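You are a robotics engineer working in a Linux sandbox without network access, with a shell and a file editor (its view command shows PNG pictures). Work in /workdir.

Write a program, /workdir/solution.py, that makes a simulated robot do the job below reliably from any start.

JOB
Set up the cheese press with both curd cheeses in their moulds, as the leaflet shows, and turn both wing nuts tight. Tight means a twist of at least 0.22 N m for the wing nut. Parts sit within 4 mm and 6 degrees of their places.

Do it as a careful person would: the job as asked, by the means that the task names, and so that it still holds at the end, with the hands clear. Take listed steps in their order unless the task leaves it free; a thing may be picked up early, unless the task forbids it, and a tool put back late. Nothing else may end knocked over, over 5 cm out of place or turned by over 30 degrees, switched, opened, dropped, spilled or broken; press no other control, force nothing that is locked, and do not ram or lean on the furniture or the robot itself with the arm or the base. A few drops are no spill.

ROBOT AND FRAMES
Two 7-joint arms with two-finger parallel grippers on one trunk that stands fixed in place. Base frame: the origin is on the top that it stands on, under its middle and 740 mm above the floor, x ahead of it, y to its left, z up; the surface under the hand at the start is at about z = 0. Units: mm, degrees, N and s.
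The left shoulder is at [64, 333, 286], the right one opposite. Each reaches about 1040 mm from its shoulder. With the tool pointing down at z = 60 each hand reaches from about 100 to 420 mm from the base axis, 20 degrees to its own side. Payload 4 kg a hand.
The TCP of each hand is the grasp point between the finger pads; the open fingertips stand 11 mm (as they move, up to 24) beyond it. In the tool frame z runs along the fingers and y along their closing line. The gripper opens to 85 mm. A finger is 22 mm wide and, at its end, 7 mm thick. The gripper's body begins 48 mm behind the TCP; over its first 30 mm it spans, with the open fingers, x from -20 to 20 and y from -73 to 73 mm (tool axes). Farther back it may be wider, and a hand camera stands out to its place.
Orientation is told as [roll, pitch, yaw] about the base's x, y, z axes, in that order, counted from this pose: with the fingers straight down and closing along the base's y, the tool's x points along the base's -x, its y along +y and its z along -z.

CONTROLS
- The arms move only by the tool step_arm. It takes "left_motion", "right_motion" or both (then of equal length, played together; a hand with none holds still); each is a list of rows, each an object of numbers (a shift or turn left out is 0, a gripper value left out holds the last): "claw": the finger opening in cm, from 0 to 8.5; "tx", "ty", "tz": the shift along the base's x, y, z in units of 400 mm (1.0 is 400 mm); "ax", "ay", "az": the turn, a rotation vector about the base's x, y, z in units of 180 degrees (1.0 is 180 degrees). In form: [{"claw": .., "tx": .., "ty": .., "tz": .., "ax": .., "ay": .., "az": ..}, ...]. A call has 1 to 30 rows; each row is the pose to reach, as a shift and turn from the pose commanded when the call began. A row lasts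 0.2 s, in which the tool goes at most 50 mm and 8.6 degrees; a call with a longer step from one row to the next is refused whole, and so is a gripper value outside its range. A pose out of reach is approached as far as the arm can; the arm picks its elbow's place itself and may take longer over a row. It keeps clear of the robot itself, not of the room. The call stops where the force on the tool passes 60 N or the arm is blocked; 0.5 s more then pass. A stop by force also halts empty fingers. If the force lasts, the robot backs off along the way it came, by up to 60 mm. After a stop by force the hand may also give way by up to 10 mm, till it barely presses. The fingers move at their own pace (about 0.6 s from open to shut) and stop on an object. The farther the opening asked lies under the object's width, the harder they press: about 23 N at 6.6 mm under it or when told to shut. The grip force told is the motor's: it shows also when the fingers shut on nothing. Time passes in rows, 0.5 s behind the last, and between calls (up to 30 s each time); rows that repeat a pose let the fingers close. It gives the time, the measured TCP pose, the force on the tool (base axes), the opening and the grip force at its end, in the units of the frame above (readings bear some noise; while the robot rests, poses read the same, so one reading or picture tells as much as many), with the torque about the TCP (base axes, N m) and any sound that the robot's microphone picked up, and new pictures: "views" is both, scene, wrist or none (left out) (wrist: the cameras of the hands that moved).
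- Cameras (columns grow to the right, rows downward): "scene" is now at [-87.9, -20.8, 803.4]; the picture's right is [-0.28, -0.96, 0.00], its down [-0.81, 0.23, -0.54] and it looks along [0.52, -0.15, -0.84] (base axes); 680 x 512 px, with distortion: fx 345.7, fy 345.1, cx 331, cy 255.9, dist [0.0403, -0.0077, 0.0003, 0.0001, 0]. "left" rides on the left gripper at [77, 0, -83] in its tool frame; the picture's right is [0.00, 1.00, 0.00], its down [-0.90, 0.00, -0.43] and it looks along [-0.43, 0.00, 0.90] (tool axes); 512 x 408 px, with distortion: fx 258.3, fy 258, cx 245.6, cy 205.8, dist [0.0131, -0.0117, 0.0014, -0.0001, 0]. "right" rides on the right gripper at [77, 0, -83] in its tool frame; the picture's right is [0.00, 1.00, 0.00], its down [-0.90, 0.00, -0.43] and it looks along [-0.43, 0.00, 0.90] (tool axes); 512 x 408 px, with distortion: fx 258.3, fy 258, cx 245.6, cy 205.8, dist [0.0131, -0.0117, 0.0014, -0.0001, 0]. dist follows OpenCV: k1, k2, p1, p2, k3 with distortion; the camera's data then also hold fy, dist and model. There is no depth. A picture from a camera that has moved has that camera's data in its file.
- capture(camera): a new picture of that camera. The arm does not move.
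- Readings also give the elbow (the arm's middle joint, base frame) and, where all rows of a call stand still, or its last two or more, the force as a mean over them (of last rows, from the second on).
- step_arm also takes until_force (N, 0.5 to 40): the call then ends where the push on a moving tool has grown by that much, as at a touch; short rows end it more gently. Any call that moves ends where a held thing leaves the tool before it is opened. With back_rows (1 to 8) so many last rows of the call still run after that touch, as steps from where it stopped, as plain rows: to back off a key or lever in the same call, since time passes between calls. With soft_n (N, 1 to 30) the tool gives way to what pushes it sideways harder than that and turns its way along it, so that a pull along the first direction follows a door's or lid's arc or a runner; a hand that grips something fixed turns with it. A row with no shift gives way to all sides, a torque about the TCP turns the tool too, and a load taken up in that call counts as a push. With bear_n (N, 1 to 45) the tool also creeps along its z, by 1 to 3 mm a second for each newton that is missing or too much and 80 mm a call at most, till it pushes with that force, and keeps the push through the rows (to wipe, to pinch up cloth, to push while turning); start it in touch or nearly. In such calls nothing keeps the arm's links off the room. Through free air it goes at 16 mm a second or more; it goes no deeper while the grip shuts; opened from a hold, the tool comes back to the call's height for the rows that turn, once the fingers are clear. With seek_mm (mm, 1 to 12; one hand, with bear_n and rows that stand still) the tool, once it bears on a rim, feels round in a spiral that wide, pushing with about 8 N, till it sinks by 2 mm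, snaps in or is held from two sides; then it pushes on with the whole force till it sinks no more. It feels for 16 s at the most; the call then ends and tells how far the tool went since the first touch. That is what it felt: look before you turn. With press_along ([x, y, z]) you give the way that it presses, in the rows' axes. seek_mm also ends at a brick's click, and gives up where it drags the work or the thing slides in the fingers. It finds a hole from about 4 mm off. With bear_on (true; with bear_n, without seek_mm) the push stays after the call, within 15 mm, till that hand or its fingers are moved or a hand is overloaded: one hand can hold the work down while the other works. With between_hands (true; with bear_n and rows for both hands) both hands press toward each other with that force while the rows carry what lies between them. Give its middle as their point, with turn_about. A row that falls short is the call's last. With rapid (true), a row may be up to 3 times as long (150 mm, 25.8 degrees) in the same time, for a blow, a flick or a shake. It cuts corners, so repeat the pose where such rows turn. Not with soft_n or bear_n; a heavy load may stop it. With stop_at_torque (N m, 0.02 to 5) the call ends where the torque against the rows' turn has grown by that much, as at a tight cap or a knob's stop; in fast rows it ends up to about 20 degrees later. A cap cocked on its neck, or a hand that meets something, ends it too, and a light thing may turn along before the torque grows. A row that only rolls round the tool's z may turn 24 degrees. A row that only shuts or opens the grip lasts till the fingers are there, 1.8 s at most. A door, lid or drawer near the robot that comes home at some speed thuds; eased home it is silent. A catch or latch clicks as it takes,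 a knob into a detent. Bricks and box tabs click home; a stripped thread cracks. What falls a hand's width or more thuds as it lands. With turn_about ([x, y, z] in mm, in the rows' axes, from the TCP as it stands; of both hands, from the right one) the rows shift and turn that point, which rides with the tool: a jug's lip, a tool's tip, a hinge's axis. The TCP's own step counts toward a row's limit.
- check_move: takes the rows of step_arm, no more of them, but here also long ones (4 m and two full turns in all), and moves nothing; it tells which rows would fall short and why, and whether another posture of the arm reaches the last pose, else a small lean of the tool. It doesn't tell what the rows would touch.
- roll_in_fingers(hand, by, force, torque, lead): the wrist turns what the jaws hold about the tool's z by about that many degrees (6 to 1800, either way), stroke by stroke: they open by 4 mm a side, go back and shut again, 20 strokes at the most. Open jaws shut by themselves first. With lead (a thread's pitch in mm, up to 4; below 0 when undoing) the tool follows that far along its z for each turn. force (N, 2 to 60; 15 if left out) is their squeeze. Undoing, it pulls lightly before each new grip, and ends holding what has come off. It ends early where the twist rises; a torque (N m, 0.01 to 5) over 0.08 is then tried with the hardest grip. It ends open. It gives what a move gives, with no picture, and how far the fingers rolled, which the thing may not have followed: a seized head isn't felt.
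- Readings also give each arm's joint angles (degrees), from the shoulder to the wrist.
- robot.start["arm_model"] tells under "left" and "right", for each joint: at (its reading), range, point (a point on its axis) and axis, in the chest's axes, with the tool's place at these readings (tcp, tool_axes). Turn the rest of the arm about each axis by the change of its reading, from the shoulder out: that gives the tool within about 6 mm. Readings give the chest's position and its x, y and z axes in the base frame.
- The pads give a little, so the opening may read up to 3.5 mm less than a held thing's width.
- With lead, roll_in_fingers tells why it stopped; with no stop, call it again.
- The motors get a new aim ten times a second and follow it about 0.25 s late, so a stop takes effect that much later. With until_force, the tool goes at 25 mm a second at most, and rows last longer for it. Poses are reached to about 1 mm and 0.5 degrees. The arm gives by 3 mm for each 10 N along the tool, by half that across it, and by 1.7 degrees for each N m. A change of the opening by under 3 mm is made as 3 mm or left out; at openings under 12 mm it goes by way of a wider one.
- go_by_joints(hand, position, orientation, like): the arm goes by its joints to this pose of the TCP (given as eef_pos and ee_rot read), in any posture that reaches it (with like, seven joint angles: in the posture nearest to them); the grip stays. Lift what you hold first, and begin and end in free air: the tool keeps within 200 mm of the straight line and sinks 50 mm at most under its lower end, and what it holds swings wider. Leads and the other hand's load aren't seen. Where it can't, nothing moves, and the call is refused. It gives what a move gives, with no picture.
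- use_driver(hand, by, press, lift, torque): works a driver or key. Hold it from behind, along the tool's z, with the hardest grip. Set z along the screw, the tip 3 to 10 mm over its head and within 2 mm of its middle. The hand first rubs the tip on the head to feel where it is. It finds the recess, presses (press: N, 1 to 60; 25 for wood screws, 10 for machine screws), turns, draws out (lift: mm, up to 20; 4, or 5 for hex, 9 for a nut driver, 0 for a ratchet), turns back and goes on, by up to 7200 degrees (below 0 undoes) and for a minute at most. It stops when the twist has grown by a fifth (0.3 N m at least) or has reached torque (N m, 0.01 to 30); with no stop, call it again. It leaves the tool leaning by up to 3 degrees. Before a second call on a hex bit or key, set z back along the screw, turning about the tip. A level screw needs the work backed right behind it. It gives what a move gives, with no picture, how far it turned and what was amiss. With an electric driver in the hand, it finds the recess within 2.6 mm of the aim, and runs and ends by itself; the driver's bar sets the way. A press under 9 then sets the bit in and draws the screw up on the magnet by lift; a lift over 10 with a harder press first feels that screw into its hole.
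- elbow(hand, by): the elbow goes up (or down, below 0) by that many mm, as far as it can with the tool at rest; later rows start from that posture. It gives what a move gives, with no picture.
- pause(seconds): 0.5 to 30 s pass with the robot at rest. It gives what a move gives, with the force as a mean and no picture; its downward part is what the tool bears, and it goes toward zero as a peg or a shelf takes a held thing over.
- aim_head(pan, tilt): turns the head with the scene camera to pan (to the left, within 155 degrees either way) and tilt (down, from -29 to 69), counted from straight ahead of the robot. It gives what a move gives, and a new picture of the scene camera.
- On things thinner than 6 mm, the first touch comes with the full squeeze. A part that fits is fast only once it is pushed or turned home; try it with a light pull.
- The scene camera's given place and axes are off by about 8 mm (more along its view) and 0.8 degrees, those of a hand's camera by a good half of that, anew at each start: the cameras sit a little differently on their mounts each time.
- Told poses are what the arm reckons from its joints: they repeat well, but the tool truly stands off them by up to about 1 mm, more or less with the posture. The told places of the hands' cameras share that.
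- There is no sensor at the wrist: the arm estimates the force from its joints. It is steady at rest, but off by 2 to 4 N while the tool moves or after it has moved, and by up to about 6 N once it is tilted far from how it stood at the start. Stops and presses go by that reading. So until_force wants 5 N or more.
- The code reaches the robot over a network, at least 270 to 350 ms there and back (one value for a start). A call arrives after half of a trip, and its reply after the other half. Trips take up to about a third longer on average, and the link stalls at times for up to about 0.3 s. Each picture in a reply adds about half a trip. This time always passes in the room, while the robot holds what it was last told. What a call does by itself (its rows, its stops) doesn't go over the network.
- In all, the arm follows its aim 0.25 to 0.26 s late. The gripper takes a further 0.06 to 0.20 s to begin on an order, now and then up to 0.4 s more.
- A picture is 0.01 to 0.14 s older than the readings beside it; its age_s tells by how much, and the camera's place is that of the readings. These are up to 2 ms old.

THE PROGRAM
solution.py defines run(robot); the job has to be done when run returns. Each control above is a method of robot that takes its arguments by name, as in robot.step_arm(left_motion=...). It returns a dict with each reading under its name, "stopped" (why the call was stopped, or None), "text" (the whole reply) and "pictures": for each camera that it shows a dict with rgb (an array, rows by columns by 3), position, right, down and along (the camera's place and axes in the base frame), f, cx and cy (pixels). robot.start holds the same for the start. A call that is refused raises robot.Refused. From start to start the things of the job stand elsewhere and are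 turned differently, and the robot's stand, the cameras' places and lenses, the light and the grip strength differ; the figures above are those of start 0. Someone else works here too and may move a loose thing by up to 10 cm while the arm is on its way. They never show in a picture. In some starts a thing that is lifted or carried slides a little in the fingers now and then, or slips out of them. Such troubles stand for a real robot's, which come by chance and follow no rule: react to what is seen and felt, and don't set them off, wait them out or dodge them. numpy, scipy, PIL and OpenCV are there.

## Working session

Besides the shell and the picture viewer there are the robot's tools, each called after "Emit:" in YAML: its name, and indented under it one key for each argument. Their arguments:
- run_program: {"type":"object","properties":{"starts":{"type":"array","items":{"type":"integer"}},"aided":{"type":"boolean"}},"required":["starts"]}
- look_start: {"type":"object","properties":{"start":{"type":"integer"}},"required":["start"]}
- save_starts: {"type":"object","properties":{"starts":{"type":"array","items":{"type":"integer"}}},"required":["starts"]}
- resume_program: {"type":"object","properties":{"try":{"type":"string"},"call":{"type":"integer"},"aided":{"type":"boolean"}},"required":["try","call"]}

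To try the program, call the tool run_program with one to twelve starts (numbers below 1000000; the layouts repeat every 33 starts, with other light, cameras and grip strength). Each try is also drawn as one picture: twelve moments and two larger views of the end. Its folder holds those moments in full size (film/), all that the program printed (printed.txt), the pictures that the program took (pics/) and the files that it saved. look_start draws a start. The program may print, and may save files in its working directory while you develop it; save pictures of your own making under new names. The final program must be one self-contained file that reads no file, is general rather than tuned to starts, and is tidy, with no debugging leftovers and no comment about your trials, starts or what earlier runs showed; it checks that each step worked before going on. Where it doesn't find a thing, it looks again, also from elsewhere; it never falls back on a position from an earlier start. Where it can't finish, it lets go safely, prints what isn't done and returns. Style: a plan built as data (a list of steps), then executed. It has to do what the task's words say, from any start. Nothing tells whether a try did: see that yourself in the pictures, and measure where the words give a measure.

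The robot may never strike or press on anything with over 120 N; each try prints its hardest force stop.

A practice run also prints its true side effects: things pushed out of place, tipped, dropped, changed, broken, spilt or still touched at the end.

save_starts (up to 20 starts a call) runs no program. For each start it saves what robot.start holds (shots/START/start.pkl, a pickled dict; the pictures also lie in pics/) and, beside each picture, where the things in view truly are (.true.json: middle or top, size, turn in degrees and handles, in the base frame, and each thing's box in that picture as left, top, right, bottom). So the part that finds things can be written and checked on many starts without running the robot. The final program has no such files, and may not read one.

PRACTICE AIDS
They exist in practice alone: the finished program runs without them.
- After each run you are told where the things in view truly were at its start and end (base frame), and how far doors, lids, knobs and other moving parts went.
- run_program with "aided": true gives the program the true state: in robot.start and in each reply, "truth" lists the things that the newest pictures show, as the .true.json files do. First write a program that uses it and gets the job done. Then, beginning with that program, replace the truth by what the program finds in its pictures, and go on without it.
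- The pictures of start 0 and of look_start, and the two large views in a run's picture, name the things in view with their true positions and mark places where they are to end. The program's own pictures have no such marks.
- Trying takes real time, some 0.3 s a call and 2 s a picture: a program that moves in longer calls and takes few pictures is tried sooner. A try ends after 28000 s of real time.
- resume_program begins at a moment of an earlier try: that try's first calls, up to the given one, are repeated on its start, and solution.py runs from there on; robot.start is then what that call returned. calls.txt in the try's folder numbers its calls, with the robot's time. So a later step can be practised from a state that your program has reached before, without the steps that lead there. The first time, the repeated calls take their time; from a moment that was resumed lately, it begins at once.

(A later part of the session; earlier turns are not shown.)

```bash
cd /workdir; cat src/a_geometry.py src/b_parts.py
```

```text
"""Set up a cheese press as its leaflet shows and turn both wing nuts tight.

Every part is found in the pictures, measured again from close by before it is
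gripped, measured in the fingers, set into its place under force guard and
checked there.  Lengths are in mm, angles in degrees, poses are 4 x 4 matrices.
"""
from dataclasses import dataclass
from functools import cached_property, lru_cache
from itertools import product
from operator import itemgetter

import cv2
import numpy as np
from scipy import ndimage
from scipy.optimize import least_squares
from scipy.spatial.transform import Rotation

first = itemgetter(0)


class Trouble(Exception):
    """Something did not go as planned."""


# ------------------------------------------------------------------ poses

def shift(x=0.0, y=0.0, z=0.0):
    pose = np.eye(4)
    pose[:3, 3] = x, y, z
    return pose


def turn(x=0.0, y=0.0, z=0.0):
    """The turn by a rotation vector."""
    pose = np.eye(4)
    pose[:3, :3] = Rotation.from_rotvec([x, y, z], degrees=True).as_matrix()
    return pose


def flat(x, y, yaw=0.0, z=0.0):
    return shift(x, y, z) @ turn(z=yaw)


def inverse(pose):
    return np.linalg.inv(pose)


def carry(pose, points):
    return points @ pose[:3, :3].T + pose[:3, 3]


def nudged(pose, change):
    """The pose shifted and turned about its own origin, along the outer axes."""
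    result = turn(*change[3:]) @ pose
    result[:3, 3] = pose[:3, 3] + change[:3]
    return result


def difference(start, end):
    """The change that nudges one pose into another."""
    spin = Rotation.from_matrix(end[:3, :3] @ start[:3, :3].T).as_rotvec(degrees=True)
    return np.r_[end[:3, 3] - start[:3, 3], spin]


def length(vectors):
    return np.sqrt(np.sum(np.square(vectors), axis=-1))


def unit(vectors):
    return vectors / np.maximum(length(vectors), 1e-9)[..., None]


def yaw_of(pose):
    return np.degrees(np.arctan2(pose[1, 0], pose[0, 0]))


def lean_of(pose):
    """The angle between the pose's z axis and the vertical, either way up."""
    return np.degrees(np.arccos(min(1.0, abs(pose[2, 2]))))


def apart(first, second):
    """The level distance of two poses."""
    return length(first[:2, 3] - second[:2, 3])


@dataclass
class Area:
    """A rectangle on the table."""
    frame: np.ndarray
    xs: tuple
    ys: tuple

    def grid(self, step):
        xs, ys = np.meshgrid(np.arange(*self.xs, step), np.arange(*self.ys, step))
        return carry(self.frame, np.c_[xs.ravel(), ys.ravel(), np.zeros(xs.size)])


# ------------------------------------------------------------------ solids

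class Solid:
    """A block, or a cylinder along z that may have a bore, centred on `place`."""

    def __init__(self, half, place, is_round=False, bore=0.0):
        self.half, self.place = np.array(half, float), place
        self.is_round, self.bore = is_round, bore
        self.girth = np.linalg.norm(self.half)

    @cached_property
    def back(self):
        return inverse(self.place)

    def moved(self, pose):
        return Solid(self.half, pose @ self.place, self.is_round, self.bore)

    def distance(self, points):
        """Signed distance of points from the surface."""
        local = np.abs(carry(self.back, points))
        if self.is_round:
            radial = np.hypot(local[..., 0], local[..., 1])
            side = radial - self.half[0]
            if self.bore:
                side = np.maximum(side, self.bore - radial)
            beyond = np.stack([side, local[..., 2] - self.half[2]], -1)
        else:
            beyond = local - self.half
        return length(np.maximum(beyond, 0)) + np.minimum(beyond.max(-1), 0)

    def hides(self, points, eye, skin=0.7):
        """Whether the solid, less a thin skin, stands between the points and the eye."""
        start = carry(self.back, points)
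        way = carry(self.back, eye) - start
        way = np.where(np.abs(way) < 1e-9, 1e-9, way)
        half = np.maximum(self.half - skin, 0.05)
        near, far = (-half - start) / way, (half - start) / way
        enter = np.maximum(np.minimum(near, far).max(-1), 0)
        leave = np.minimum(np.maximum(near, far).min(-1), 1)
        if not self.is_round:
            return enter < leave

        def within(radius):
            square = np.sum(way[:, :2] ** 2, -1)
            middle = -np.sum(start[:, :2] * way[:, :2], -1) / square
            spread = middle ** 2 - (np.sum(start[:, :2] ** 2, -1) - radius ** 2) / square
            spread = np.sqrt(np.maximum(spread, 0))
            return middle - spread, middle + spread

        front, rear = within(half[0])
        enter, leave = np.maximum(enter, front), np.minimum(leave, rear)
        if not self.bore:
            return enter < leave
        front, rear = within(self.bore + skin)
        return (enter < leave) & ((enter < front) | (rear < leave))

    def skin(self, spacing):
        """Points spread over the surface."""
        def steps(half):
            return np.linspace(-half, half, int(np.ceil(2 * half / spacing)) + 1)

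        if self.is_round:
            radius = self.half[0]
            angles = np.linspace(0, 2 * np.pi, max(8, int(6.3 * radius / spacing)), endpoint=False)
            local = np.array([(radius * np.cos(a), radius * np.sin(a), z)
                              for a in angles for z in steps(self.half[2])])
        else:
            local = np.array(list(product(*map(steps, self.half))))
            local = local[(np.abs(local) > self.half - 1e-6).any(1)]
        return carry(self.place, local)


def block(xs, ys, zs, pose=None):
    low, high = np.sort([xs, ys, zs]).T
    place = shift(*(low + high) / 2)
    return Solid((high - low) / 2, place if pose is None else pose @ place)


def slab(long, wide, z0, z1):
    return block((-long / 2, long / 2), (-wide / 2, wide / 2), (z0, z1))


def disc(radius, z0, z1, x=0.0, y=0.0, bore=0.0):
    return Solid((radius, radius, (z1 - z0) / 2), shift(x, y, (z0 + z1) / 2), True, bore)


def along(start, end):
    """The pose midway between two points whose z axis runs through both."""
    start, end = np.asarray(start, float), np.asarray(end, float)
    place = shift(*(start + end) / 2)
    place[:3, :3] = Rotation.align_vectors([end - start], [[0, 0, 1]])[0].as_matrix()
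    return place


def rod(start, end, radius):
    return Solid((radius, radius, length(np.subtract(end, start)) / 2), along(start, end), True)


def clearance(points, radii, solids, enough=40.0):
    """For each set of spheres (sets, spheres, 3), its least distance from the solids."""
    least = np.full(len(points), float(enough))
    radii = np.broadcast_to(radii, points.shape[1:2])
    low, high = points.min(0) - radii[:, None], points.max(0) + radii[:, None]
    for solid in solids:
        centre, reach = solid.place[:3, 3], np.abs(solid.place[:3, :3]) @ solid.half + enough
        near = ((low < centre + reach) & (high > centre - reach)).all(1)
        if near.any():
            least = np.minimum(least, (solid.distance(points[:, near]) - radii[near]).min(1))
    return least


# ------------------------------------------------------------------ the parts

SLAB_TOP, POST_TOP, POST_SPAN, RING_SPAN = 22.0, 161.0, 102.0, 40.0
SIDES = (-1, 1)
PINS = [(a * x, b * y) for x, y in ((87.6, 25), (55, 49.6)) for a in SIDES for b in SIDES]
LEAFLET_FACE = shift(0, -86, 0) @ turn(x=58)

SOLIDS = {
    "base": [slab(270, 140, 0, SLAB_TOP)]
    + [disc(4, SLAB_TOP, POST_TOP, s * POST_SPAN) for s in SIDES]
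    + [disc(3.6, SLAB_TOP, 32, x, y) for x, y in PINS],
    "tray": [slab(164, 88, 0, 3)]
    + [block((-78, 78), (s * 41.3, s * 44), (0, 18)) for s in SIDES]
    + [block((s * 79.3, s * 82), (-40, 40), (0, 18)) for s in SIDES]
    + [disc(34, 3, 8.6, s * RING_SPAN, bore=31.3) for s in SIDES],
    "mould": [disc(30, 0, 48, bore=27.8), disc(29, 0, 4)],
    "cheese": [disc(25.2, 1, 31.5), disc(23.2, 0, 34)],
    "follower": [disc(25.8, 0, 10.8), disc(14, 10, 28)],
    "wooden bar": [slab(244, 34, 0, 16)],
    "spring": [disc(10, 0, 24, bore=7.5)],
    "red bar": [slab(244, 28, 0, 12)],
    "wing nut": [disc(8.7, 0, 11, bore=4)]
    + [block((s * x0, s * x1), (-2.3, 2.3), zs) for s in SIDES for x0, x1, zs in ((8, 16, (4, 13)), (16, 22, (8, 17)))],
    "board": [slab(170, 80, 0, 10)],
    "leaflet": [block((-210, 210), (0, 312), (-8, 0), LEAFLET_FACE), slab(420, 190, 0, 8)],
}


def strokes(*corners, spacing=3.0):
    """A line through the corners, cut into short pieces."""
    pieces = []
    for start, end in zip(corners, corners[1:]):
        points = np.linspace(start, end, int(np.ceil(length(np.subtract(end, start)) / spacing)) + 1)
        pieces.append(np.stack([points[:-1], points[1:]], 1))
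    return np.vstack(pieces)


def ring(radius, z, x=0.0, y=0.0):
    count = max(14, int(2.1 * radius))
    angles = np.linspace(0, 2 * np.pi, count + 1)
    points = np.c_[np.cos(angles), np.sin(angles), 0 * angles] * radius / np.cos(np.pi / count) + (x, y, z)
    return np.stack([points[:-1], points[1:]], 1)


def border(long, wide, z, corner=2.0):
    """The four sides of a level rectangle, without its corners."""
    x, y = long / 2, wide / 2
    return np.vstack([strokes((corner - x, s * y, z), (x - corner, s * y, z), spacing=4) for s in SIDES]
                     + [strokes((s * x, corner - y, z), (s * x, y - corner, z)) for s in SIDES])


WING = np.array([(9, 0, 11.4), (18.2, 0, 17.4), (22.8, 0, 14.9)])
EDGES = {
    "base": [border(269.2, 139, 22.2), border(270, 140, 0)] + [ring(3.05, 160.6, s * POST_SPAN) for s in SIDES],
    "tray": [border(163.2, 87.2, 17.7, 8), border(158.6, 82.6, 17.7, 8), border(164, 87, 0, 8)]
    + [ring(radius, 8.6, s * RING_SPAN) for s in SIDES for radius in (34, 31.3)],
    "mould": [ring(30, 48), ring(27.8, 48), ring(29.7, 0), ring(27.8, 4)],
    "cheese": [ring(23.15, 33.8), ring(24.7, 0)],
    "follower": [ring(25.4, 0), ring(25.75, 10.7), ring(13.85, 28.2)],
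    "wooden bar": [border(244, 34, 15.7), border(244, 34, 0)] + [ring(4.85, 15.7, s * POST_SPAN) for s in SIDES],
    "spring": [ring(9.75, 24), ring(7.6, 24)],
    "red bar": [border(244, 28, 11.6), border(244, 28.4, 0)] + [ring(4.85, 11.6, s * POST_SPAN) for s in SIDES],
    "wing nut": [ring(8.6, 10.8), ring(3.95, 10.8), ring(8.6, 0)]
    + [strokes(*WING * (s, 1, 1) + (0, 2.25 * t, 0)) for s in SIDES for t in SIDES],
    "board": [border(170, 80, 10), border(170, 80, 0)],
    "leaflet": [carry(LEAFLET_FACE @ shift(y=153), border(420, 306, 0))[::2]],
}
FLANKS = {
    "base": [(3.9, 24, 158, s * POST_SPAN, 0) for s in SIDES] + [(3.6, 23, 28, x, y) for x, y in PINS],
    "mould": [(30.1, 0, 48, 0, 0)],
    "cheese": [(25.5, 3, 31, 0, 0)],
    "follower": [(25.8, 0, 10, 0, 0), (13.9, 11, 27, 0, 0)],
    "spring": [(9.8, 0, 23, 0, 0)],
    "wing nut": [(8.6, 0, 10, 0, 0)],
}


def edges_of(kind, eye):
    """The sharp edges of a part, and the flanks of its cylinders as seen from the eye."""
    edges = list(EDGES[kind])
    for radius, z0, z1, x, y in FLANKS.get(kind, ()):
        distance = np.hypot(eye[0] - x, eye[1] - y)
        if distance > radius:
            for angle in np.arctan2(eye[1] - y, eye[0] - x) + np.arccos(radius / distance) * np.array(SIDES):
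                foot = np.array([x + radius * np.cos(angle), y + radius * np.sin(angle), 0])
                edges.append(strokes(foot + (0, 0, z0), foot + (0, 0, z1)))
    return np.vstack(edges)


ANY_TURN, HALF_TURNS = tuple(range(0, 360, 15)), (0, 180)
ROUND, BARS = ("mould", "cheese", "follower", "spring"), ("wooden bar", "red bar")


@dataclass(frozen=True)
class Looks:
    """How a kind of thing is picked out in a picture."""
    count: int
    colour: tuple       # brightness, redness and yellowness against the table; None: grey and rich in edges
    face: tuple         # length, width and height of the face that shows it; no length: a disc
    hint: float = 0.25  # the least likeness of that face over its surroundings
    match: float = 0.45  # the least agreement of its outline with the picture


LOOKS = {
    "leaflet": Looks(1, (1.45, 0.0, 0.01), (420, 306, 0), 0.2, 0.55),
    "base": Looks(1, (1.55, 0.0, 0.0), (270, 140, 22), 0.25, 0.5),
    "board": Looks(1, (0.56, 0.33, 0.2), (170, 80, 10)),
    "tray": Looks(1, (0.72, -0.35, -0.56), (164, 88, 10)),
    "wooden bar": Looks(1, (1.15, 0.24, 0.3), (244, 34, 14)),
    "red bar": Looks(1, (0.8, 1.1, 0.02), (244, 28, 10)),
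    "cheese": Looks(2, (1.7, 0.04, 0.24), (0, 50, 34)),
    "follower": Looks(2, (1.1, 0.24, 0.3), (0, 52, 14)),
    "mould": Looks(2, None, (0, 66, 40), 0.13, 0.5),
    "wing nut": Looks(2, (0.67, 0.22, 0.46), (0, 20, 9), 0.25, 0.28),
    "spring": Looks(2, None, (0, 22, 15), 0.28, 0.22),
}
SEARCH_ORDER = (("leaflet",), ("base",), ("board", "tray", "wooden bar", "red bar", "cheese", "follower"),
                ("mould", "wing nut"), ("spring",))


@dataclass(frozen=True)
class Grip:
    """How the fingers take a kind of part."""
    width: float                # of the part between the pads
    asked: float                # the opening asked for; the smaller, the harder the squeeze
    tips: float                 # height of the fingertips over the part's foot
    spots: tuple = ((0, 0),)    # where on the part they close


GRIPS = {
    "tray": Grip(2.7, 0, 6, ((0, 42.6), (0, -42.6))),
    "mould": Grip(60, 55.5, 33),
    "cheese": Grip(51, 48.5, 21),
    "follower": Grip(28, 22, 16),
    "wooden bar": Grip(34, 20, 3, ((-15, 0),)),
    "spring": Grip(20, 14.5, 10),
    "red bar": Grip(28, 14, 2.5, ((-15, 0),)),
    "wing nut": Grip(17.4, 0, 2.5),
}


@dataclass(eq=False)
class Thing:
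    kind: str
    pose: np.ndarray
    range: float = np.inf   # from how far it was last measured

    @property
    def solids(self):
        return [solid.moved(self.pose) for solid in SOLIDS[self.kind]]


def solids_of(things):
    return [solid for thing in things for solid in thing.solids]


@lru_cache(maxsize=None)
def part_skin(kind):
    return np.vstack([solid.skin(11) for solid in SOLIDS[kind]])


def height_of(kind):
    return part_skin(kind)[:, 2].max()


def centre_of(thing):
    return carry(thing.pose, np.array([0, 0, height_of(thing.kind) / 2]))


def resting(kind, place, tilt=0.0, floor=0.0):
    """The pose of a part that is tilted about its middle and rests on a floor, over a level pose."""
    pose = turn(y=tilt) @ shift(z=-height_of(kind) / 2)
    return place @ shift(z=floor - carry(pose, part_skin(kind))[:, 2].min()) @ pose
```

```bash
cd /workdir; cat src/c_vision.py
```

```text
# ------------------------------------------------------------------ measuring in pictures

class View:
    """A picture, the place of its camera, and the solids of the robot that may screen things."""

    def __init__(self, picture, mount=np.eye(4), screens=()):
        self.told = shift(*picture["position"])
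        self.told[:3, :3] = Rotation.from_matrix(
            np.transpose([picture["right"], picture["down"], picture["along"]])).as_matrix()
        self.pose, self.screens = self.told @ mount, list(screens)
        self.focal, self.centre = np.array([picture["f"], picture["fy"]]), np.array([picture["cx"], picture["cy"]])
        self.distortion = np.array(picture["dist"], float)
        self.rgb = cv2.GaussianBlur(np.asarray(picture["rgb"], np.float32), (0, 0), 0.6)

    @property
    def eye(self):
        return self.pose[:3, 3]

    def project(self, points, pose=None):
        """Pixels of points; those far outside the picture go to a place where nothing is sampled."""
        local = carry(inverse(self.pose) if pose is None else pose, points)
        x, y = np.moveaxis(local[..., :2] / np.maximum(local[..., 2:], 1e-3), -1, 0)
        k1, k2, p1, p2, k3 = self.distortion
        square = x * x + y * y
        swell = 1 + square * (k1 + square * (k2 + square * k3))
        pixels = np.stack([x * swell + 2 * p1 * x * y + p2 * (square + 2 * x * x),
                           y * swell + 2 * p2 * x * y + p1 * (square + 2 * y * y)], -1)
        return np.where(square[..., None] < 2.8, pixels * self.focal + self.centre, -99.0)

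    def frames(self, pixels, margin=3):
        return ((pixels > margin) & (pixels < np.array(self.rgb.shape[1::-1]) - 1 - margin)).all(-1)

    def shows(self, points, solids=()):
        """Whether the points lie in the picture with nothing known in front of them."""
        return self.frames(self.project(points)) & ~self.hidden(points, [*self.screens, *solids])

    def hidden(self, points, solids):
        hidden = np.zeros(len(points), bool)
        if solids and len(points):
            middle = points.mean(0)
            centres = np.array([solid.place[:3, 3] for solid in solids])
            way = np.linspace(self.eye, middle, 30)
            slack = length(centres[:, None] - way).min(1) - length(points - middle).max() - length(way[1] - way[0])
            for solid, spare in zip(solids, slack):
                if spare < solid.girth:
                    hidden |= solid.hides(points, self.eye)
        return hidden

    @staticmethod
    def sample(image, pixels):
        spots = pixels.reshape(-1, 2).astype(np.float32)
        sheet = np.resize(spots, (len(spots) // 1024 + 1, 1024, 2))
        values = cv2.remap(image, sheet, None, cv2.INTER_LINEAR).reshape(-1, *image.shape[2:])
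        return values[:len(spots)].reshape(*pixels.shape[:-1], *image.shape[2:])

    @cached_property
    def faint(self):
        """For each pixel, the slope below which an edge is lost in the grain."""
        grey = self.rgb.mean(2)
        grain = np.median(np.abs(cv2.Sobel(self.rgb, -1, 1, 0) / 8))
        return 0.6 + 2.2 * grain + 0.012 * cv2.blur(grey, (7, 7))

    @cached_property
    def ridges(self):
        """The direction of the edges as a doubled angle, of length one where they are clear."""
        across, down = (cv2.Sobel(self.rgb, -1, *order) / 8 for order in ((1, 0), (0, 1)))
        xx, yy, xy = (cv2.GaussianBlur(part.mean(2), (0, 0), 0.6) for part in (across ** 2, down ** 2, across * down))
        return np.dstack([xx - yy, 2 * xy]) / (xx + yy + (1.5 * self.faint) ** 2)[..., None]

    def clear_of(self, solids):
        """For each pixel, whether it is well clear of these solids and of the robot."""
        rows, columns = self.rgb.shape[:2]
        pixels = np.mgrid[2:rows:4, 2:columns:4][::-1].transpose(1, 2, 0)
        rays = np.c_[((pixels - self.centre) / self.focal).reshape(-1, 2), np.ones(pixels[..., 0].size)]
        rays /= 1 + self.distortion[0] * np.sum(rays[:, :2] ** 2, 1)[:, None] * (1, 1, 0)
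        hidden = self.hidden(carry(self.pose, 1500 * rays), self.screens + solids).reshape(pixels.shape[:2])
        return cv2.resize(ndimage.binary_dilation(hidden, iterations=2).astype(np.float32), (columns, rows)) < 0.5

    def balance(self, ground, solids=()):
        """Take colours against that of the table, which most of the given points show."""
        shown = ground[self.shows(ground, solids)]
        table = np.median(self.sample(self.rgb, self.project(shown)) if len(shown) > 20 else self.rgb.reshape(-1, 3), 0)
        red, green, blue = np.moveaxis((self.rgb + 2) / (table + 2), -1, 0)
        mean = (red + green + blue) / 3
        self.hues = np.dstack([np.log(mean), (red - green) / mean, (green - blue) / mean])

    def likeness(self, kind):
        """For each pixel, from 0 to 1, how much it looks like that kind of thing."""
        colour = LOOKS[kind].colour
        if colour is None:
            grey = length(cv2.GaussianBlur(self.hues[..., 1:], (0, 0), 2)) < 0.15
            return cv2.GaussianBlur(length(self.ridges) ** 2 * grey, (0, 0), 1.5)
        leeway = 0.055 + 0.22 * length(np.array(colour[1:]))
        spread = np.array([0.4 if leeway > 0.08 else 0.3, leeway, leeway])
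        return np.exp(-0.5 * length((self.hues - (np.log(colour[0]), *colour[1:])) / spread) ** 2)


class Outline:
    """The edges of a thing that a view should show."""

    def __init__(self, view, thing, others=()):
        self.view, self.thing = view, thing
        strokes = edges_of(thing.kind, carry(inverse(thing.pose), view.eye))
        middles = carry(thing.pose, strokes.mean(1))
        facing = ~view.hidden(middles, thing.solids)
        self.strokes = strokes[facing & view.shows(middles, solids_of(others))]
        self.points = self.strokes.mean(1)
        self.share = len(self.points) / max(facing.sum(), 1)

    def trace(self, poses):
        """Pixels, normals and lengths of the strokes, with the thing at these poses."""
        ends = self.view.project(np.einsum("...ij,nkj->...nki", poses[..., :3, :3], self.strokes)
                                 + poses[..., None, None, :3, 3])
        run = ends[..., 1, :] - ends[..., 0, :]
        return ends.mean(-2), unit(run[..., ::-1] * [1, -1]), np.minimum(length(run), 4.0)

    def match(self, poses):
        """How well the picture's edges follow the outline at each pose, up to 1."""
        pixels, normals, lengths = self.trace(poses)
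        x, y = np.moveaxis(normals, -1, 0)
        agreement = np.sum(self.view.sample(self.view.ridges, pixels) * np.stack([x * x - y * y, 2 * x * y], -1), -1)
        return np.sum(agreement * lengths, -1) / (lengths.sum(-1) + 10)

    def snap(self, pose, reach):
        """For each stroke the likeliest edge within reach: its pixel, the normal and a weight."""
        pixels, normals, lengths = self.trace(pose)
        offsets = np.arange(-reach - 1.0, reach + 1.01, 0.5)
        tangents = normals[:, ::-1] * [1, -1]
        spots = pixels[:, None] + offsets[:, None] * normals[:, None]
        profile = np.mean([self.view.sample(self.view.rgb, spots + side * tangents[:, None]) for side in (-1, 0, 1)], 0)
        slope = length(profile[:, 2:] - profile[:, :-2]) / np.sqrt(3)
        before, middle, after = slope[:, :-2], slope[:, 1:-1], slope[:, 2:]
        clear = middle ** 2 / (middle ** 2 + (1.5 * self.view.sample(self.view.faint, pixels)[:, None] + 1e-3) ** 2)
        merit = np.where((middle >= before) & (middle > after), clear * middle ** 0.3, 0)
        best = np.argmax(merit * np.exp(-(offsets[2:-2] / reach) ** 2 * 1.5), 1)
        pick = np.arange(len(best)), best
        bend = np.minimum(before[pick] + after[pick] - 2 * middle[pick], -1e-6)
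        found = offsets[2:-2][best] + np.clip(0.25 * (before[pick] - after[pick]) / bend, -0.25, 0.25)
        return pixels + found[:, None] * normals, normals, (merit[pick] > 0) * clear[pick] * np.sqrt(lengths / 4)


def adjust(outlines, place, spread, reaches=(3.0, 2.0, 1.5)):
    """The change, expected within `spread`, that lays outlines on the edges of their pictures.

    `place(change)` gives for each outline the poses of its camera and of its thing.
    """
    spread = np.array(spread, float)
    change = np.zeros(len(spread))

    def misses(change):
        return np.concatenate([
            np.sum((outline.view.project(outline.points, inverse(camera) @ pose) - pixels) * normals, 1)
            for outline, (camera, pose), (pixels, normals, _) in zip(outlines, place(change), edges)])

    for reach in reaches:
        edges = [outline.snap(outline.view.pose @ inverse(camera) @ pose, reach)
                 for outline, (camera, pose) in zip(outlines, place(change))]
        trust = np.concatenate([weights for _, _, weights in edges]) ** 2
        miss = misses(change)
        rates = np.transpose([(misses(change + 0.01 * step) - miss) / 0.01 for step in np.eye(len(spread))])
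        step = np.zeros(len(spread))
        for _ in range(8):
            weights = trust / (1 + ((miss + rates @ step) / (0.25 * reach)) ** 2) ** 2
            step = -np.linalg.solve(rates.T * weights @ rates + np.diag(0.5 / spread ** 2),
                                    rates.T * weights @ miss + 0.5 * change / spread ** 2)
        change = change + step
    return change


def spread_out(pose, reach, step, turns=(0,)):
    """Poses on a level grid round the given one."""
    steps = np.arange(-(reach // step), reach // step + 0.5) * step
    poses = np.array([nudged(pose, np.array([0, 0, 0, 0, 0, angle])) for angle in turns])
    poses = np.repeat(poses[:, None], len(steps) ** 2, 1)
    poses[..., :2, 3] += np.array(list(product(steps, steps)))
    return poses.reshape(-1, 4, 4)


def refine(view, things, others, spread, frame=None, reaches=(3.0, 2.0, 1.5)):
    """The common move that lays things on their edges; its spread is told in the axes of `frame`."""
    frame = things[0].pose if frame is None else frame
    outlines = [Outline(view, thing, [near for near in (*things, *others) if near is not thing]) for thing in things]

    def move(change):
        return frame @ nudged(np.eye(4), change) @ inverse(frame)

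    def place(change):
        return [(view.pose, move(change) @ thing.pose) for thing in things]

    return move(adjust(outlines, place, spread, reaches))


def fit(view, kind, guesses, others, reach, twist=3.0):
    """How well a thing's outline can follow the picture near one of the guesses, and its pose then."""
    def spun(pose):
        return kind not in ROUND or lean_of(pose) > 45

    def best_of(guess, poses):
        matches = Outline(view, Thing(kind, guess), others).match(poses)
        return matches.max(), poses[matches.argmax()]

    def polished(pose):
        spread = (3, 3, 0.3, 0.01, 0.01, 3 if spun(pose) else 0.01)
        if kind == "cheese" and not spun(pose):
            spread = (3, 3, 3, 6, 6, 0.01)
        return refine(view, [Thing(kind, pose)], others, spread, shift(*pose[:3, 3])) @ pose

    found = [best_of(guess, spread_out(guess, reach, max(reach / 9, 1), np.linspace(-twist, twist, 5) if spun(guess) else [0]))
             for guess in guesses]
    poses = [polished(pose) for _, pose in sorted(found, key=first, reverse=True)[:3]]
    if kind in BARS:
        poses.append(polished(best_of(poses[0], poses[0] @ [shift(x) for x in np.arange(-100, 101, 1.25)])[1]))
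    return max((best_of(pose, pose[None]) for pose in poses), key=first)


def attitudes(kind, place):
    """The ways in which a thing may lie at a place."""
    if kind == "cheese":
        return [place, place @ shift(z=10)] + [resting(kind, place @ turn(z=yaw), 17) for yaw in range(0, 360, 45)]
    if kind == "wing nut":
        return [place @ turn(z=yaw) for yaw in range(0, 180, 30)]
    return [place]


def probes(kind):
    """Points that lie on the face of a thing, and points that lie round it."""
    long, wide, height = LOOKS[kind].face
    margin = 5 + wide / 20
    if not long:
        return [ring(radius, height)[:, 0][::max(1, int(radius / 9))] for radius in (0.33 * wide, 0.5 * wide + 12)]
    frame = LEAFLET_FACE @ shift(y=wide / 2) if kind == "leaflet" else shift(z=height)
    rims = [border(long + grow, wide + grow, 0)[:, 0] for grow in (-2 * margin, 2 * margin)]
    return [carry(frame, rim[::len(rim) // 24]) for rim in rims]


def spot(view, kind, area, clear):
    """The places at which the clear part of a picture suggests such a thing, with how strongly it does."""
    long, wide, height = LOOKS[kind].face
    places = area.grid(2.5 + np.sqrt(max(long, wide) * wide) / 18)
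    places = places[view.frames(view.project(places + (0, 0, height)))]
    if not len(places):
        return []
    sheet = np.dstack([view.likeness(kind) * clear, clear]).astype(np.float32)
    turns, rims = np.arange(-180, 1, 6) if long else [0], probes(kind)
    means = np.array([[view.sample(sheet, view.project(places[:, None] + carry(turn(z=yaw), rim))).mean(1)
                       for rim in rims] for yaw in turns])
    likeness, share = means[..., 0] / (means[..., 1] + 0.05), means[..., 1]
    scores = (likeness[:, 0] - likeness[:, 1]) * (share[:, 0] > 0.45) * (share[:, 1] > 0.3)
    best, spots = scores.max(0), []
    while best.max() > LOOKS[kind].hint and len(spots) < 6:
        index = best.argmax()
        spots.append((best[index], kind, flat(*places[index, :2], turns[scores[:, index].argmax()])))
        best[length(places - places[index]) < 15 + 0.15 * max(long, 4 * wide)] = 0
    return spots


def find(view, kinds, known, area):
    """The things of these kinds that a picture shows in an area, besides the known ones; the plain ones first."""
    def cover(kinds, things):
        return solids_of(thing for thing in things if thing.kind != "board" or "cheese" not in kinds)

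    found = []
    for group in ([kind for kind in group if kind in kinds] for group in SEARCH_ORDER):
        clear = view.clear_of(cover(group, known + found)) if group else None
        spots = [entry for kind in group for entry in spot(view, kind, area, clear)]
        for score, kind, place in sorted(spots, key=first, reverse=True):
            if not view.hidden(place[None, :3, 3] + (0, 0, 2), cover([kind], known + found))[0]:
                reach, twist = 9 + LOOKS[kind].face[1] / 12, 12 if kind == "wing nut" else 5
                match, pose = fit(view, kind, attitudes(kind, place), known + found, reach, twist)
                thing = Thing(kind, pose, length(pose[:3, 3] - view.eye))
                share = Outline(view, thing, known + found).share
                trace("    candidate", kind, pose[:3, 3], score, match, share)
                if match > LOOKS[kind].match and share > (0.5 if kind == "leaflet" else 0.7):
                    found.append(thing)
    return found


def find_mount(views, seen):
    """How a camera sits off its told place, from the poses of the base as several views gave them.

    Returns that, the base's true pose, and how well each view then shows it.
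    """
    start = flat(*seen[-1][:2, 3], yaw_of(seen[-1]))
    marks = np.array(list(product((-100, 100), (-50, 50), (20, 100))), float)

    def place(change):
        mount, base = nudged(np.eye(4), change[:6]), nudged(start, np.r_[change[6:8], 0, 0, 0, change[8]])
        return [(view.told @ mount, base) for view in views]

    def misses(change):
        return np.concatenate([(carry(inverse(camera) @ base, marks) - carry(inverse(view.pose) @ pose, marks)).ravel()
                               for (camera, base), view, pose in zip(place(change), views, seen)] + [0.1 * change[:6]])

    change = least_squares(misses, np.zeros(9), loss="soft_l1").x
    for _ in range(3):
        for view, (camera, base) in zip(views, place(change)):
            view.pose = camera
        outlines = [Outline(view, Thing("base", base)) for view in views]
        change = change + adjust(outlines, lambda more: place(change + more), (5, 5, 5, 1, 1, 0.1, 5, 5, 2))
    base = place(change)[0][1]
    return nudged(np.eye(4), change[:6]), base, [outline.match(base) for outline in outlines]
```

```bash
cd /workdir; cat src/d_arm.py src/e_motion.py
```

```text
# ------------------------------------------------------------------ the robot's body

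HANDS = ("left", "right")
DOWN = np.diag([-1.0, 1.0, -1.0, 1.0])
WIDE_OPEN = 85.0
CAMERA = shift(77, 0, -83) @ turn(y=-25.49) @ turn(z=90)
MAST = [disc(50, 0, 80), block((-100, 87), (-27, 27), (78, 104)), disc(25, 100, 122, -75),
        rod((0, 0, 100), (-165, 0, 770), 24), disc(110, 720, 900, -150)]


def other(hand):
    return HANDS[hand == "left"]


def tip_reach(opening):
    """How far the fingertips stand beyond the grasp point; they swing on 57 mm links."""
    return np.sqrt(57.15 ** 2 - (opening / 2 - 6) ** 2) - 33.0


@lru_cache(maxsize=256)
def hand_solids(opening):
    """Fingers, linkage, body and cameras in the tool frame."""
    tip, gap = tip_reach(opening), opening / 2
    solids = [block((-16, 16), (-28, 28), (-75, -48)), block((-20, 20), (-42, 42), (-102, -70)),
              disc(39, -205, -100), block((-59, -30), (-19, 19), (-123, -83)),
              block((62, 100), (-16, 16), (-118, -84)), block((35, 82), (-48, 48), (-176, -138))]
    for s in SIDES:
        knuckle = (0, s * (gap + 24), tip - 46)
        solids += [block((-11, 11), (s * gap, s * (gap + 7)), (tip - 6, tip)),
                   block((-11, 11), (s * gap, s * (gap + 13)), (tip - 40, tip - 6)),
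                   block((-16, 16), (s * (gap + 1), s * (gap + 30)), (tip - 54, tip - 41))]
        for start, end, half in (((0, s * (55 + 0.08 * opening), -66 - 0.3 * opening), knuckle, (15, 8)),
                                 ((0, s * 13, -78), (0, s * (gap + 8), tip - 48), (19.5, 7))):
            solids.append(Solid((*half, length(np.subtract(end, start)) / 2), along(start, end)))
    return solids


@lru_cache(maxsize=256)
def hand_skin(opening):
    return np.vstack([solid.skin(11 if solid.place[2, 3] > -40 else 19) for solid in hand_solids(opening)])


class Arm:
    """The kinematics of one arm; joint angles and poses come in batches."""

    LINK_RADII = np.array([52.0] * 6 + [47.0] * 6 + [43.0] * 3)

    def __init__(self, model, chest):
        self.limits = np.array(model["range"], float)
        self.rest = np.array(model["at"], float)
        self.points = carry(chest, np.array(model["point"], float))
        self.axes = unit(np.array(model["axis"], float) @ chest[:3, :3].T)
        self.tool = shift(*model["tcp"])
        self.tool[:3, :3] = Rotation.from_matrix(np.transpose(model["tool_axes"])).as_matrix()
        self.tool = chest @ self.tool
        tool, points, axes = (value[0] for value in self.chain(np.zeros((1, 7))))
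        self.signs = np.sign([axis[1 if joint % 2 else 2] for joint, axis in enumerate(axes)])
        self.upright = tool[:3, :3]
        self.shoulder = np.r_[points[0, :2], points[1, 2]]
        self.upper, self.fore, self.wrist = np.diff([*points[[1, 3, 5], 2], tool[2, 3]])
        self.column = [disc(52, 0, 200, *self.shoulder[:2]), disc(58, 200, 340, *self.shoulder[:2])]

    def chain(self, joints):
        """Tool poses, and a point on and the direction of each joint's axis."""
        angles = np.radians(joints - self.rest)
        spin, offset = np.tile(np.eye(3), (len(joints), 1, 1)), np.zeros((len(joints), 3))
        points, axes = [], []
        for angle, point, axis in zip(angles.T, self.points, self.axes):
            points.append(spin @ point + offset)
            axes.append(spin @ axis)
            spin = spin @ Rotation.from_rotvec(angle[:, None] * axis).as_matrix()
            offset = points[-1] - spin @ point
        moves = np.tile(np.eye(4), (len(joints), 1, 1))
        moves[:, :3, :3], moves[:, :3, 3] = spin, offset
        return moves @ self.tool, np.stack(points, 1), np.stack(axes, 1)

    def pose(self, joints):
        return self.chain(np.array([joints], float))[0][0]

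    def settle(self, joints, poses, rounds, keep_elbow=False):
        """The nearest joint angles that give the poses, and how far they miss."""
        for _ in range(rounds):
            tools, points, axes = self.chain(joints)
            spins = Rotation.from_matrix(poses[:, :3, :3] @ tools[:, :3, :3].transpose(0, 2, 1))
            miss = np.c_[poses[:, :3, 3] - tools[:, :3, 3], 200 * spins.as_rotvec()]
            rates = np.concatenate([np.cross(axes, tools[:, None, :3, 3] - points), 200 * axes], 2)
            if keep_elbow:
                rates[:, 2] = 0
            push = np.linalg.solve(rates.transpose(0, 2, 1) @ rates + 25 * np.eye(6), miss[..., None])
            joints = joints + np.clip(np.degrees(rates @ push)[..., 0], -20, 20)
        return joints, length(miss)

    def solve(self, poses, swivel=0.0):
        """Joint angles with the elbow up, and their room to the limits (negative: out of reach)."""
        wrists = poses[:, :3, 3] - self.wrist * poses[:, :3, 2] - self.shoulder
        cosine = (length(wrists) ** 2 - self.upper ** 2 - self.fore ** 2) / (2 * self.upper * self.fore)
        bend = np.arccos(np.clip(cosine, -0.9, 0.995))
        roll = np.full(len(poses), np.radians(swivel))
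        ahead, aside = self.fore * np.sin(bend) * np.cos(roll), self.fore * np.sin(bend) * np.sin(roll)
        up = self.upper + self.fore * np.cos(bend)
        lift = np.arccos(np.clip(wrists[:, 2] / np.hypot(ahead, up), -1, 1)) - np.arctan2(ahead, up)
        swing = np.arctan2(wrists[:, 1], wrists[:, 0]) - np.arctan2(aside, ahead * np.cos(lift) + up * np.sin(lift))
        forearm = Rotation.from_euler("ZYZ", np.c_[swing, lift, roll]) * Rotation.from_euler("y", bend[:, None])
        rest = forearm.inv().as_matrix() @ poses[:, :3, :3] @ self.upright.T
        side = np.where(rest[:, 0, 2] < 0, -1, 1)
        wrist = np.c_[np.arctan2(side * rest[:, 1, 2], side * rest[:, 0, 2]),
                      side * np.arccos(np.clip(rest[:, 2, 2], -1, 1)),
                      np.arctan2(side * rest[:, 2, 1], -side * rest[:, 2, 0])]
        joints = np.degrees(np.c_[swing, lift, roll, bend, wrist]) * self.signs
        joints, miss = self.settle(joints, poses, 6, keep_elbow=True)
        joints = (joints + 180) % 360 - 180
        return joints, np.where(miss < 0.5, self.room(joints), -1.0)

    def room(self, joints):
        """Degrees left to the nearest joint limit; a stretched elbow counts as one."""
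        spare = np.minimum(joints - self.limits[:, 0], self.limits[:, 1] - joints)
        spare[..., 3] = np.minimum(spare[..., 3], joints[..., 3] - 18)
        return spare.min(-1)

    def follow(self, joints, poses):
        """The joint angles through which the arm goes along the poses."""
        track = [np.array([joints], float)]
        for pose in poses:
            reached, miss = self.settle(track[-1], pose[None], 3)
            if miss[0] > 1.5:
                return None
            track.append(reached)
        return np.vstack(track[1:])

    def spheres(self, joints):
        """Tool poses, and the centres of spheres that cover upper arm, forearm and wrist."""
        tools, points, _ = self.chain(joints)
        flange = tools[:, :3, 3] - 215 * tools[:, :3, 2]
        links = ((points[:, 1], points[:, 3], np.linspace(0.3, 1, 6)),
                 (points[:, 3], points[:, 5], np.linspace(0.16, 1, 6)),
                 (points[:, 5], flange, np.linspace(0.33, 1, 3)))
        return tools, np.stack([a + (b - a) * part for a, b, parts in links for part in parts], 1)

    def links(self, joints):
        """The arm at these joint angles as solids, without the hand."""
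        tool, points, _ = (value[0] for value in self.chain(np.array([joints], float)))
        ends = [points[1], points[3], points[5], tool[:3, 3] - 215 * tool[:3, 2]]
        return [rod(a - 40 * unit(b - a), b + 40 * unit(b - a), radius)
                for a, b, radius in zip(ends, ends[1:], (54, 48, 43))]


# ------------------------------------------------------------------ planning and moving

LOOSE_TOP = 45.0


@dataclass
class Lane:
    """A way for the tool, with the posture at its first pose."""
    cost: float
    index: int
    joints: np.ndarray
    tools: np.ndarray


class Space:
    """What one arm has to keep clear of."""

    def __init__(self, arm, things, body):
        self.arm, self.things, self.body = arm, things, body

    def hand_gap(self, tools, opening, load=None):
        """Clearance of the hand, and of the points of its load, at each tool pose."""
        skin = hand_skin(round(opening))
        if load is not None:
            skin = np.vstack([skin, load])
        points = skin @ tools[:, :3, :3].transpose(0, 2, 1) + tools[:, None, :3, 3]
        radii = np.where(skin[:, 2] < -15, 4.0, 0.0)
        return np.minimum(clearance(points, radii, self.things),
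                          clearance(points, radii + 3, self.body + self.arm.column))

    def arm_gap(self, joints):
        """Clearance of the arm's links, also between the hand and the upper arm."""
        tools, centres = self.arm.spheres(joints)
        radii = Arm.LINK_RADII
        hand = np.stack([tools[:, :3, 3] - back * tools[:, :3, 2] for back in (0, 70, 140)], 1)
        return np.min([clearance(centres, radii + 6, self.things + self.body),
                       clearance(centres[:, 8:], radii[8:] + 6, self.arm.column),
                       length(hand[:, :, None] - centres[:, None, :6]).min((1, 2)) - 115,
                       (centres[..., 2] - radii).min(1)], 0)

    def gap(self, joints, opening, load=None):
        tools = self.arm.chain(joints)[0]
        lowest = tools[:, 2, 3] - 26
        if load is not None:
            lowest = np.minimum(lowest, (tools[:, 2, :3] @ load.T).min(1) + tools[:, 2, 3])
        return np.min([self.hand_gap(tools, opening, load), self.arm_gap(joints), lowest - LOOSE_TOP], 0)

    def lanes(self, tools, opening, near, least=1.5):
        """The usable ones of several straight ways (ways, poses, 4, 4), the best first."""
        count, stops = tools.shape[:2]
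        found = []
        for swivel in (0, 25, -25, 50, -50):
            joints, room = self.arm.solve(tools.reshape(-1, 4, 4), swivel)
            joints, room = joints.reshape(count, stops, 7), room.reshape(count, stops).min(1)
            steady = np.abs(np.diff(joints, axis=1)).max((1, 2), initial=0) < 50
            for index in np.flatnonzero((room > 3) & steady):
                hand_gap, arm_gap = self.hand_gap(tools[index], opening).min(), self.arm_gap(joints[index]).min()
                if hand_gap > least and arm_gap > 4:
                    cost = (4 * np.exp(-hand_gap / 7) + 3 * np.exp(-arm_gap / 15) + 3 * np.exp(-room[index] / 10)
                            + abs(swivel) / 80 + np.abs(joints[index, 0] - near).max() / 300)
                    found.append(Lane(cost, index, joints[index, 0], tools[index]))
            if found and min(lane.cost for lane in found) < 1.5:
                break
        return sorted(found, key=lambda lane: lane.cost)

    def raised(self, joints, height, nearest, farthest):
        """The posture with the tool at least that high and the wrist within a ring round the shoulder."""
        pose = self.arm.pose(joints)
        pose[2, 3] = max(pose[2, 3], height)
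        wrist = pose[:3, 3] - self.arm.wrist * pose[:3, 2] - self.arm.shoulder
        farthest = min(farthest, np.sqrt(max(680 ** 2 - wrist[2] ** 2, nearest ** 2)))
        radius = length(wrist[:2])
        pose[:2, 3] += wrist[:2] * (np.clip(radius, nearest, farthest) / radius - 1)
        reached, miss = self.arm.settle(joints[None], pose[None], 10, keep_elbow=True)
        return reached[0] if miss[0] < 1 and self.arm.room(reached)[0] > 1 else None

    def route(self, start, goal, opening, load=None):
        """The shortest clear chain of postures from start to goal, or None."""
        ends = self.gap(np.array([start, goal]), opening, load).min()
        margin = min(16.0, 0.7 * ends, ends - 2)
        options = [[]]
        for height, ring in product((0, 130, 210, 270, 350), ((250, 700), (300, 360), (450, 700), (560, 700))):
            early, middle, late = (self.raised(joints, height, *ring) for joints in (start, (start + goal) / 2, goal))
            options += [vias for vias in ([early], [middle], [late], [early, late], [early, middle, late])
                        if all(via is not None for via in vias)]

        def effort(chain):
            steps = np.abs(np.diff(chain, axis=0))
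            return np.sum(steps.max(1) + 0.3 * steps[:, :4].sum(1) + 15)

        for chain in sorted((np.array([start, *vias, goal]) for vias in options), key=effort):
            if all(self.gap(between(a, b, spacing), opening, load).min() >= margin
                   for spacing in (9.0, 1.2) for a, b in zip(chain, chain[1:])):
                return chain[1:]
        return None


def between(start, goal, spacing):
    """Postures on the straight way through joint space; the wrist's joints may step wider."""
    span = np.max(np.abs(goal - start) * [1, 1, 1, 1, 0.6, 0.6, 0.25])
    return np.linspace(start, goal, int(span / spacing) + 2)[1:]


def line(start, end, shift_step, turn_step=8.0):
    """Evenly spaced poses from behind start up to end."""
    change = difference(start, end)
    count = int(np.ceil(max(length(change[:3]) / shift_step, length(change[3:]) / turn_step, 1e-6)))
    return [nudged(start, change * (step + 1) / count) for step in range(count)]


class Body:
    """The robot's controls in terms of poses, with its latest readings.

    The told place of a hand's camera is steadier than the tool's reading and lies a little
    off it; poses are kept in the camera's reckoning, in which things are measured.
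    """

    def __init__(self, robot):
        self.robot, self.readings = robot, dict(robot.start)
        chest = shift(*robot.start["chest position"])
        chest[:3, :3] = np.transpose(robot.start["chest axes"])
        self.arms = {hand: Arm(robot.start["arm_model"][hand], chest) for hand in HANDS}
        self.mounts = {hand: np.eye(4) for hand in HANDS}
        self.offsets = {hand: np.zeros((0, 3)) for hand in HANDS}
        self.commanded = {hand: self.reading(hand) for hand in HANDS}

    def call(self, control, **arguments):
        reply = getattr(self.robot, control)(**arguments)
        self.readings.update(reply)
        return reply

    def reading(self, hand):
        pose = shift(*self.readings[hand + "_eef_pos"])
        pose[:3, :3] = Rotation.from_euler("xyz", self.readings[hand + "_ee_rot"], degrees=True).as_matrix()
        return pose @ DOWN

    def offset(self, hand):
        recent = self.offsets[hand][-8:]
        return shift(*recent.sum(0) / max(len(recent), 1))

    def pose(self, hand):
        return self.offset(hand) @ self.reading(hand)

    def aim(self, hand):
        return self.offset(hand) @ self.commanded[hand]

    def joints(self, hand):
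        return np.array(self.readings[hand + "_joint angles"], float)

    def opening(self, hand):
        return float(np.clip(self.readings[hand + "_width"], 0, WIDE_OPEN))

    def squeeze(self, hand):
        return self.readings[hand + "_grasp_force"]

    def force(self, hand):
        return np.array(self.readings[hand + "_ft_force"], float)

    def twist(self, hand):
        """The torque against a clockwise turn of a hand that points down."""
        return self.readings[hand + "_moment"][2]

    def solids(self, hand, joints=None):
        arm, joints = self.arms[hand], self.joints(hand) if joints is None else joints
        pose = arm.pose(joints)
        return arm.column + arm.links(joints) + [solid.moved(pose) for solid in hand_solids(round(self.opening(hand)))]

    def overview(self):
        view = View(self.call("capture", camera="scene")["pictures"]["scene"])
        view.screens = self.solids("left") + self.solids("right") + MAST[:3]
        return view

    def look(self, hand):
        view = View(self.call("capture", camera=hand)["pictures"][hand], self.mounts[hand])
        view.tool = view.told @ inverse(CAMERA)
        self.offsets[hand] = np.vstack([self.offsets[hand], (view.tool - self.reading(hand))[:3, 3]])
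        fingers = [solid for solid in hand_solids(round(self.opening(hand))) if solid.place[0, 3] < 30]
        view.screens = [solid.moved(view.tool) for solid in fingers] + self.solids(other(hand)) + MAST
        return view

    def play(self, hand, poses, openings=None, **options):
        """One call through the poses; a guarded one returns why it was stopped, if it was."""
        start, scale = self.aim(hand), np.repeat([400, 180], 3)
        rows = [dict(zip(("tx", "ty", "tz", "ax", "ay", "az"), (difference(start, pose) / scale).tolist()))
                for pose in poses]
        for row, opening in zip(rows, openings or ()):
            row["claw"] = float(opening) / 10
        stopped = self.call("step_arm", **{hand + "_motion": rows}, **options)["stopped"]
        reached = poses[-1]
        if "bear_n" in options:
            reached = self.pose(hand)
        elif stopped:
            passed = [start] + [pose for a, b in zip([start, *poses], poses) for pose in line(a, b, 0.2, 0.3)]
            reached = min(passed, key=lambda pose: length(difference(pose, self.pose(hand))))
        self.commanded[hand] = inverse(self.offset(hand)) @ reached
        if stopped and not options:
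            raise Trouble(f"the {hand} arm was stopped: {stopped}")
        return stopped

    def glide(self, hand, *targets, step=30.0, opening=None, **options):
        """Take the tool along straight lines through the targets, by `step` a row on each."""
        poses = [self.aim(hand)]
        for target, stride in zip(targets, np.broadcast_to(step, len(targets))):
            poses += line(poses[-1], target, stride)
        for row in range(1, len(poses), 30):
            stopped = self.play(hand, poses[row:row + 30], None if opening is None else [opening], **options)
            if stopped:
                return stopped
        return None

    def set_fingers(self, hand, opening):
        self.play(hand, [self.aim(hand)] * 3, [opening])

    def swing(self, hand, joints, splits=2):
        """Go straight through joint space; a way that the robot refuses is tried in halves."""
        pose = self.arms[hand].pose(joints)
        angles = Rotation.from_matrix((pose @ DOWN)[:3, :3]).as_euler("xyz", degrees=True)
        try:
            stopped = self.call("go_by_joints", hand=hand, position=pose[:3, 3].tolist(),
                                orientation=angles.tolist(), like=joints.tolist())["stopped"]
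        except self.robot.Refused as refusal:
            if not splits:
                raise Trouble(f"the {hand} arm found no way: {refusal}") from None
            self.swing(hand, (self.joints(hand) + joints) / 2, splits - 1)
            self.swing(hand, joints, splits - 1)
            return
        self.commanded[hand] = self.reading(hand) if stopped else pose
        if stopped:
            raise Trouble(f"the {hand} arm was stopped: {stopped}")
```

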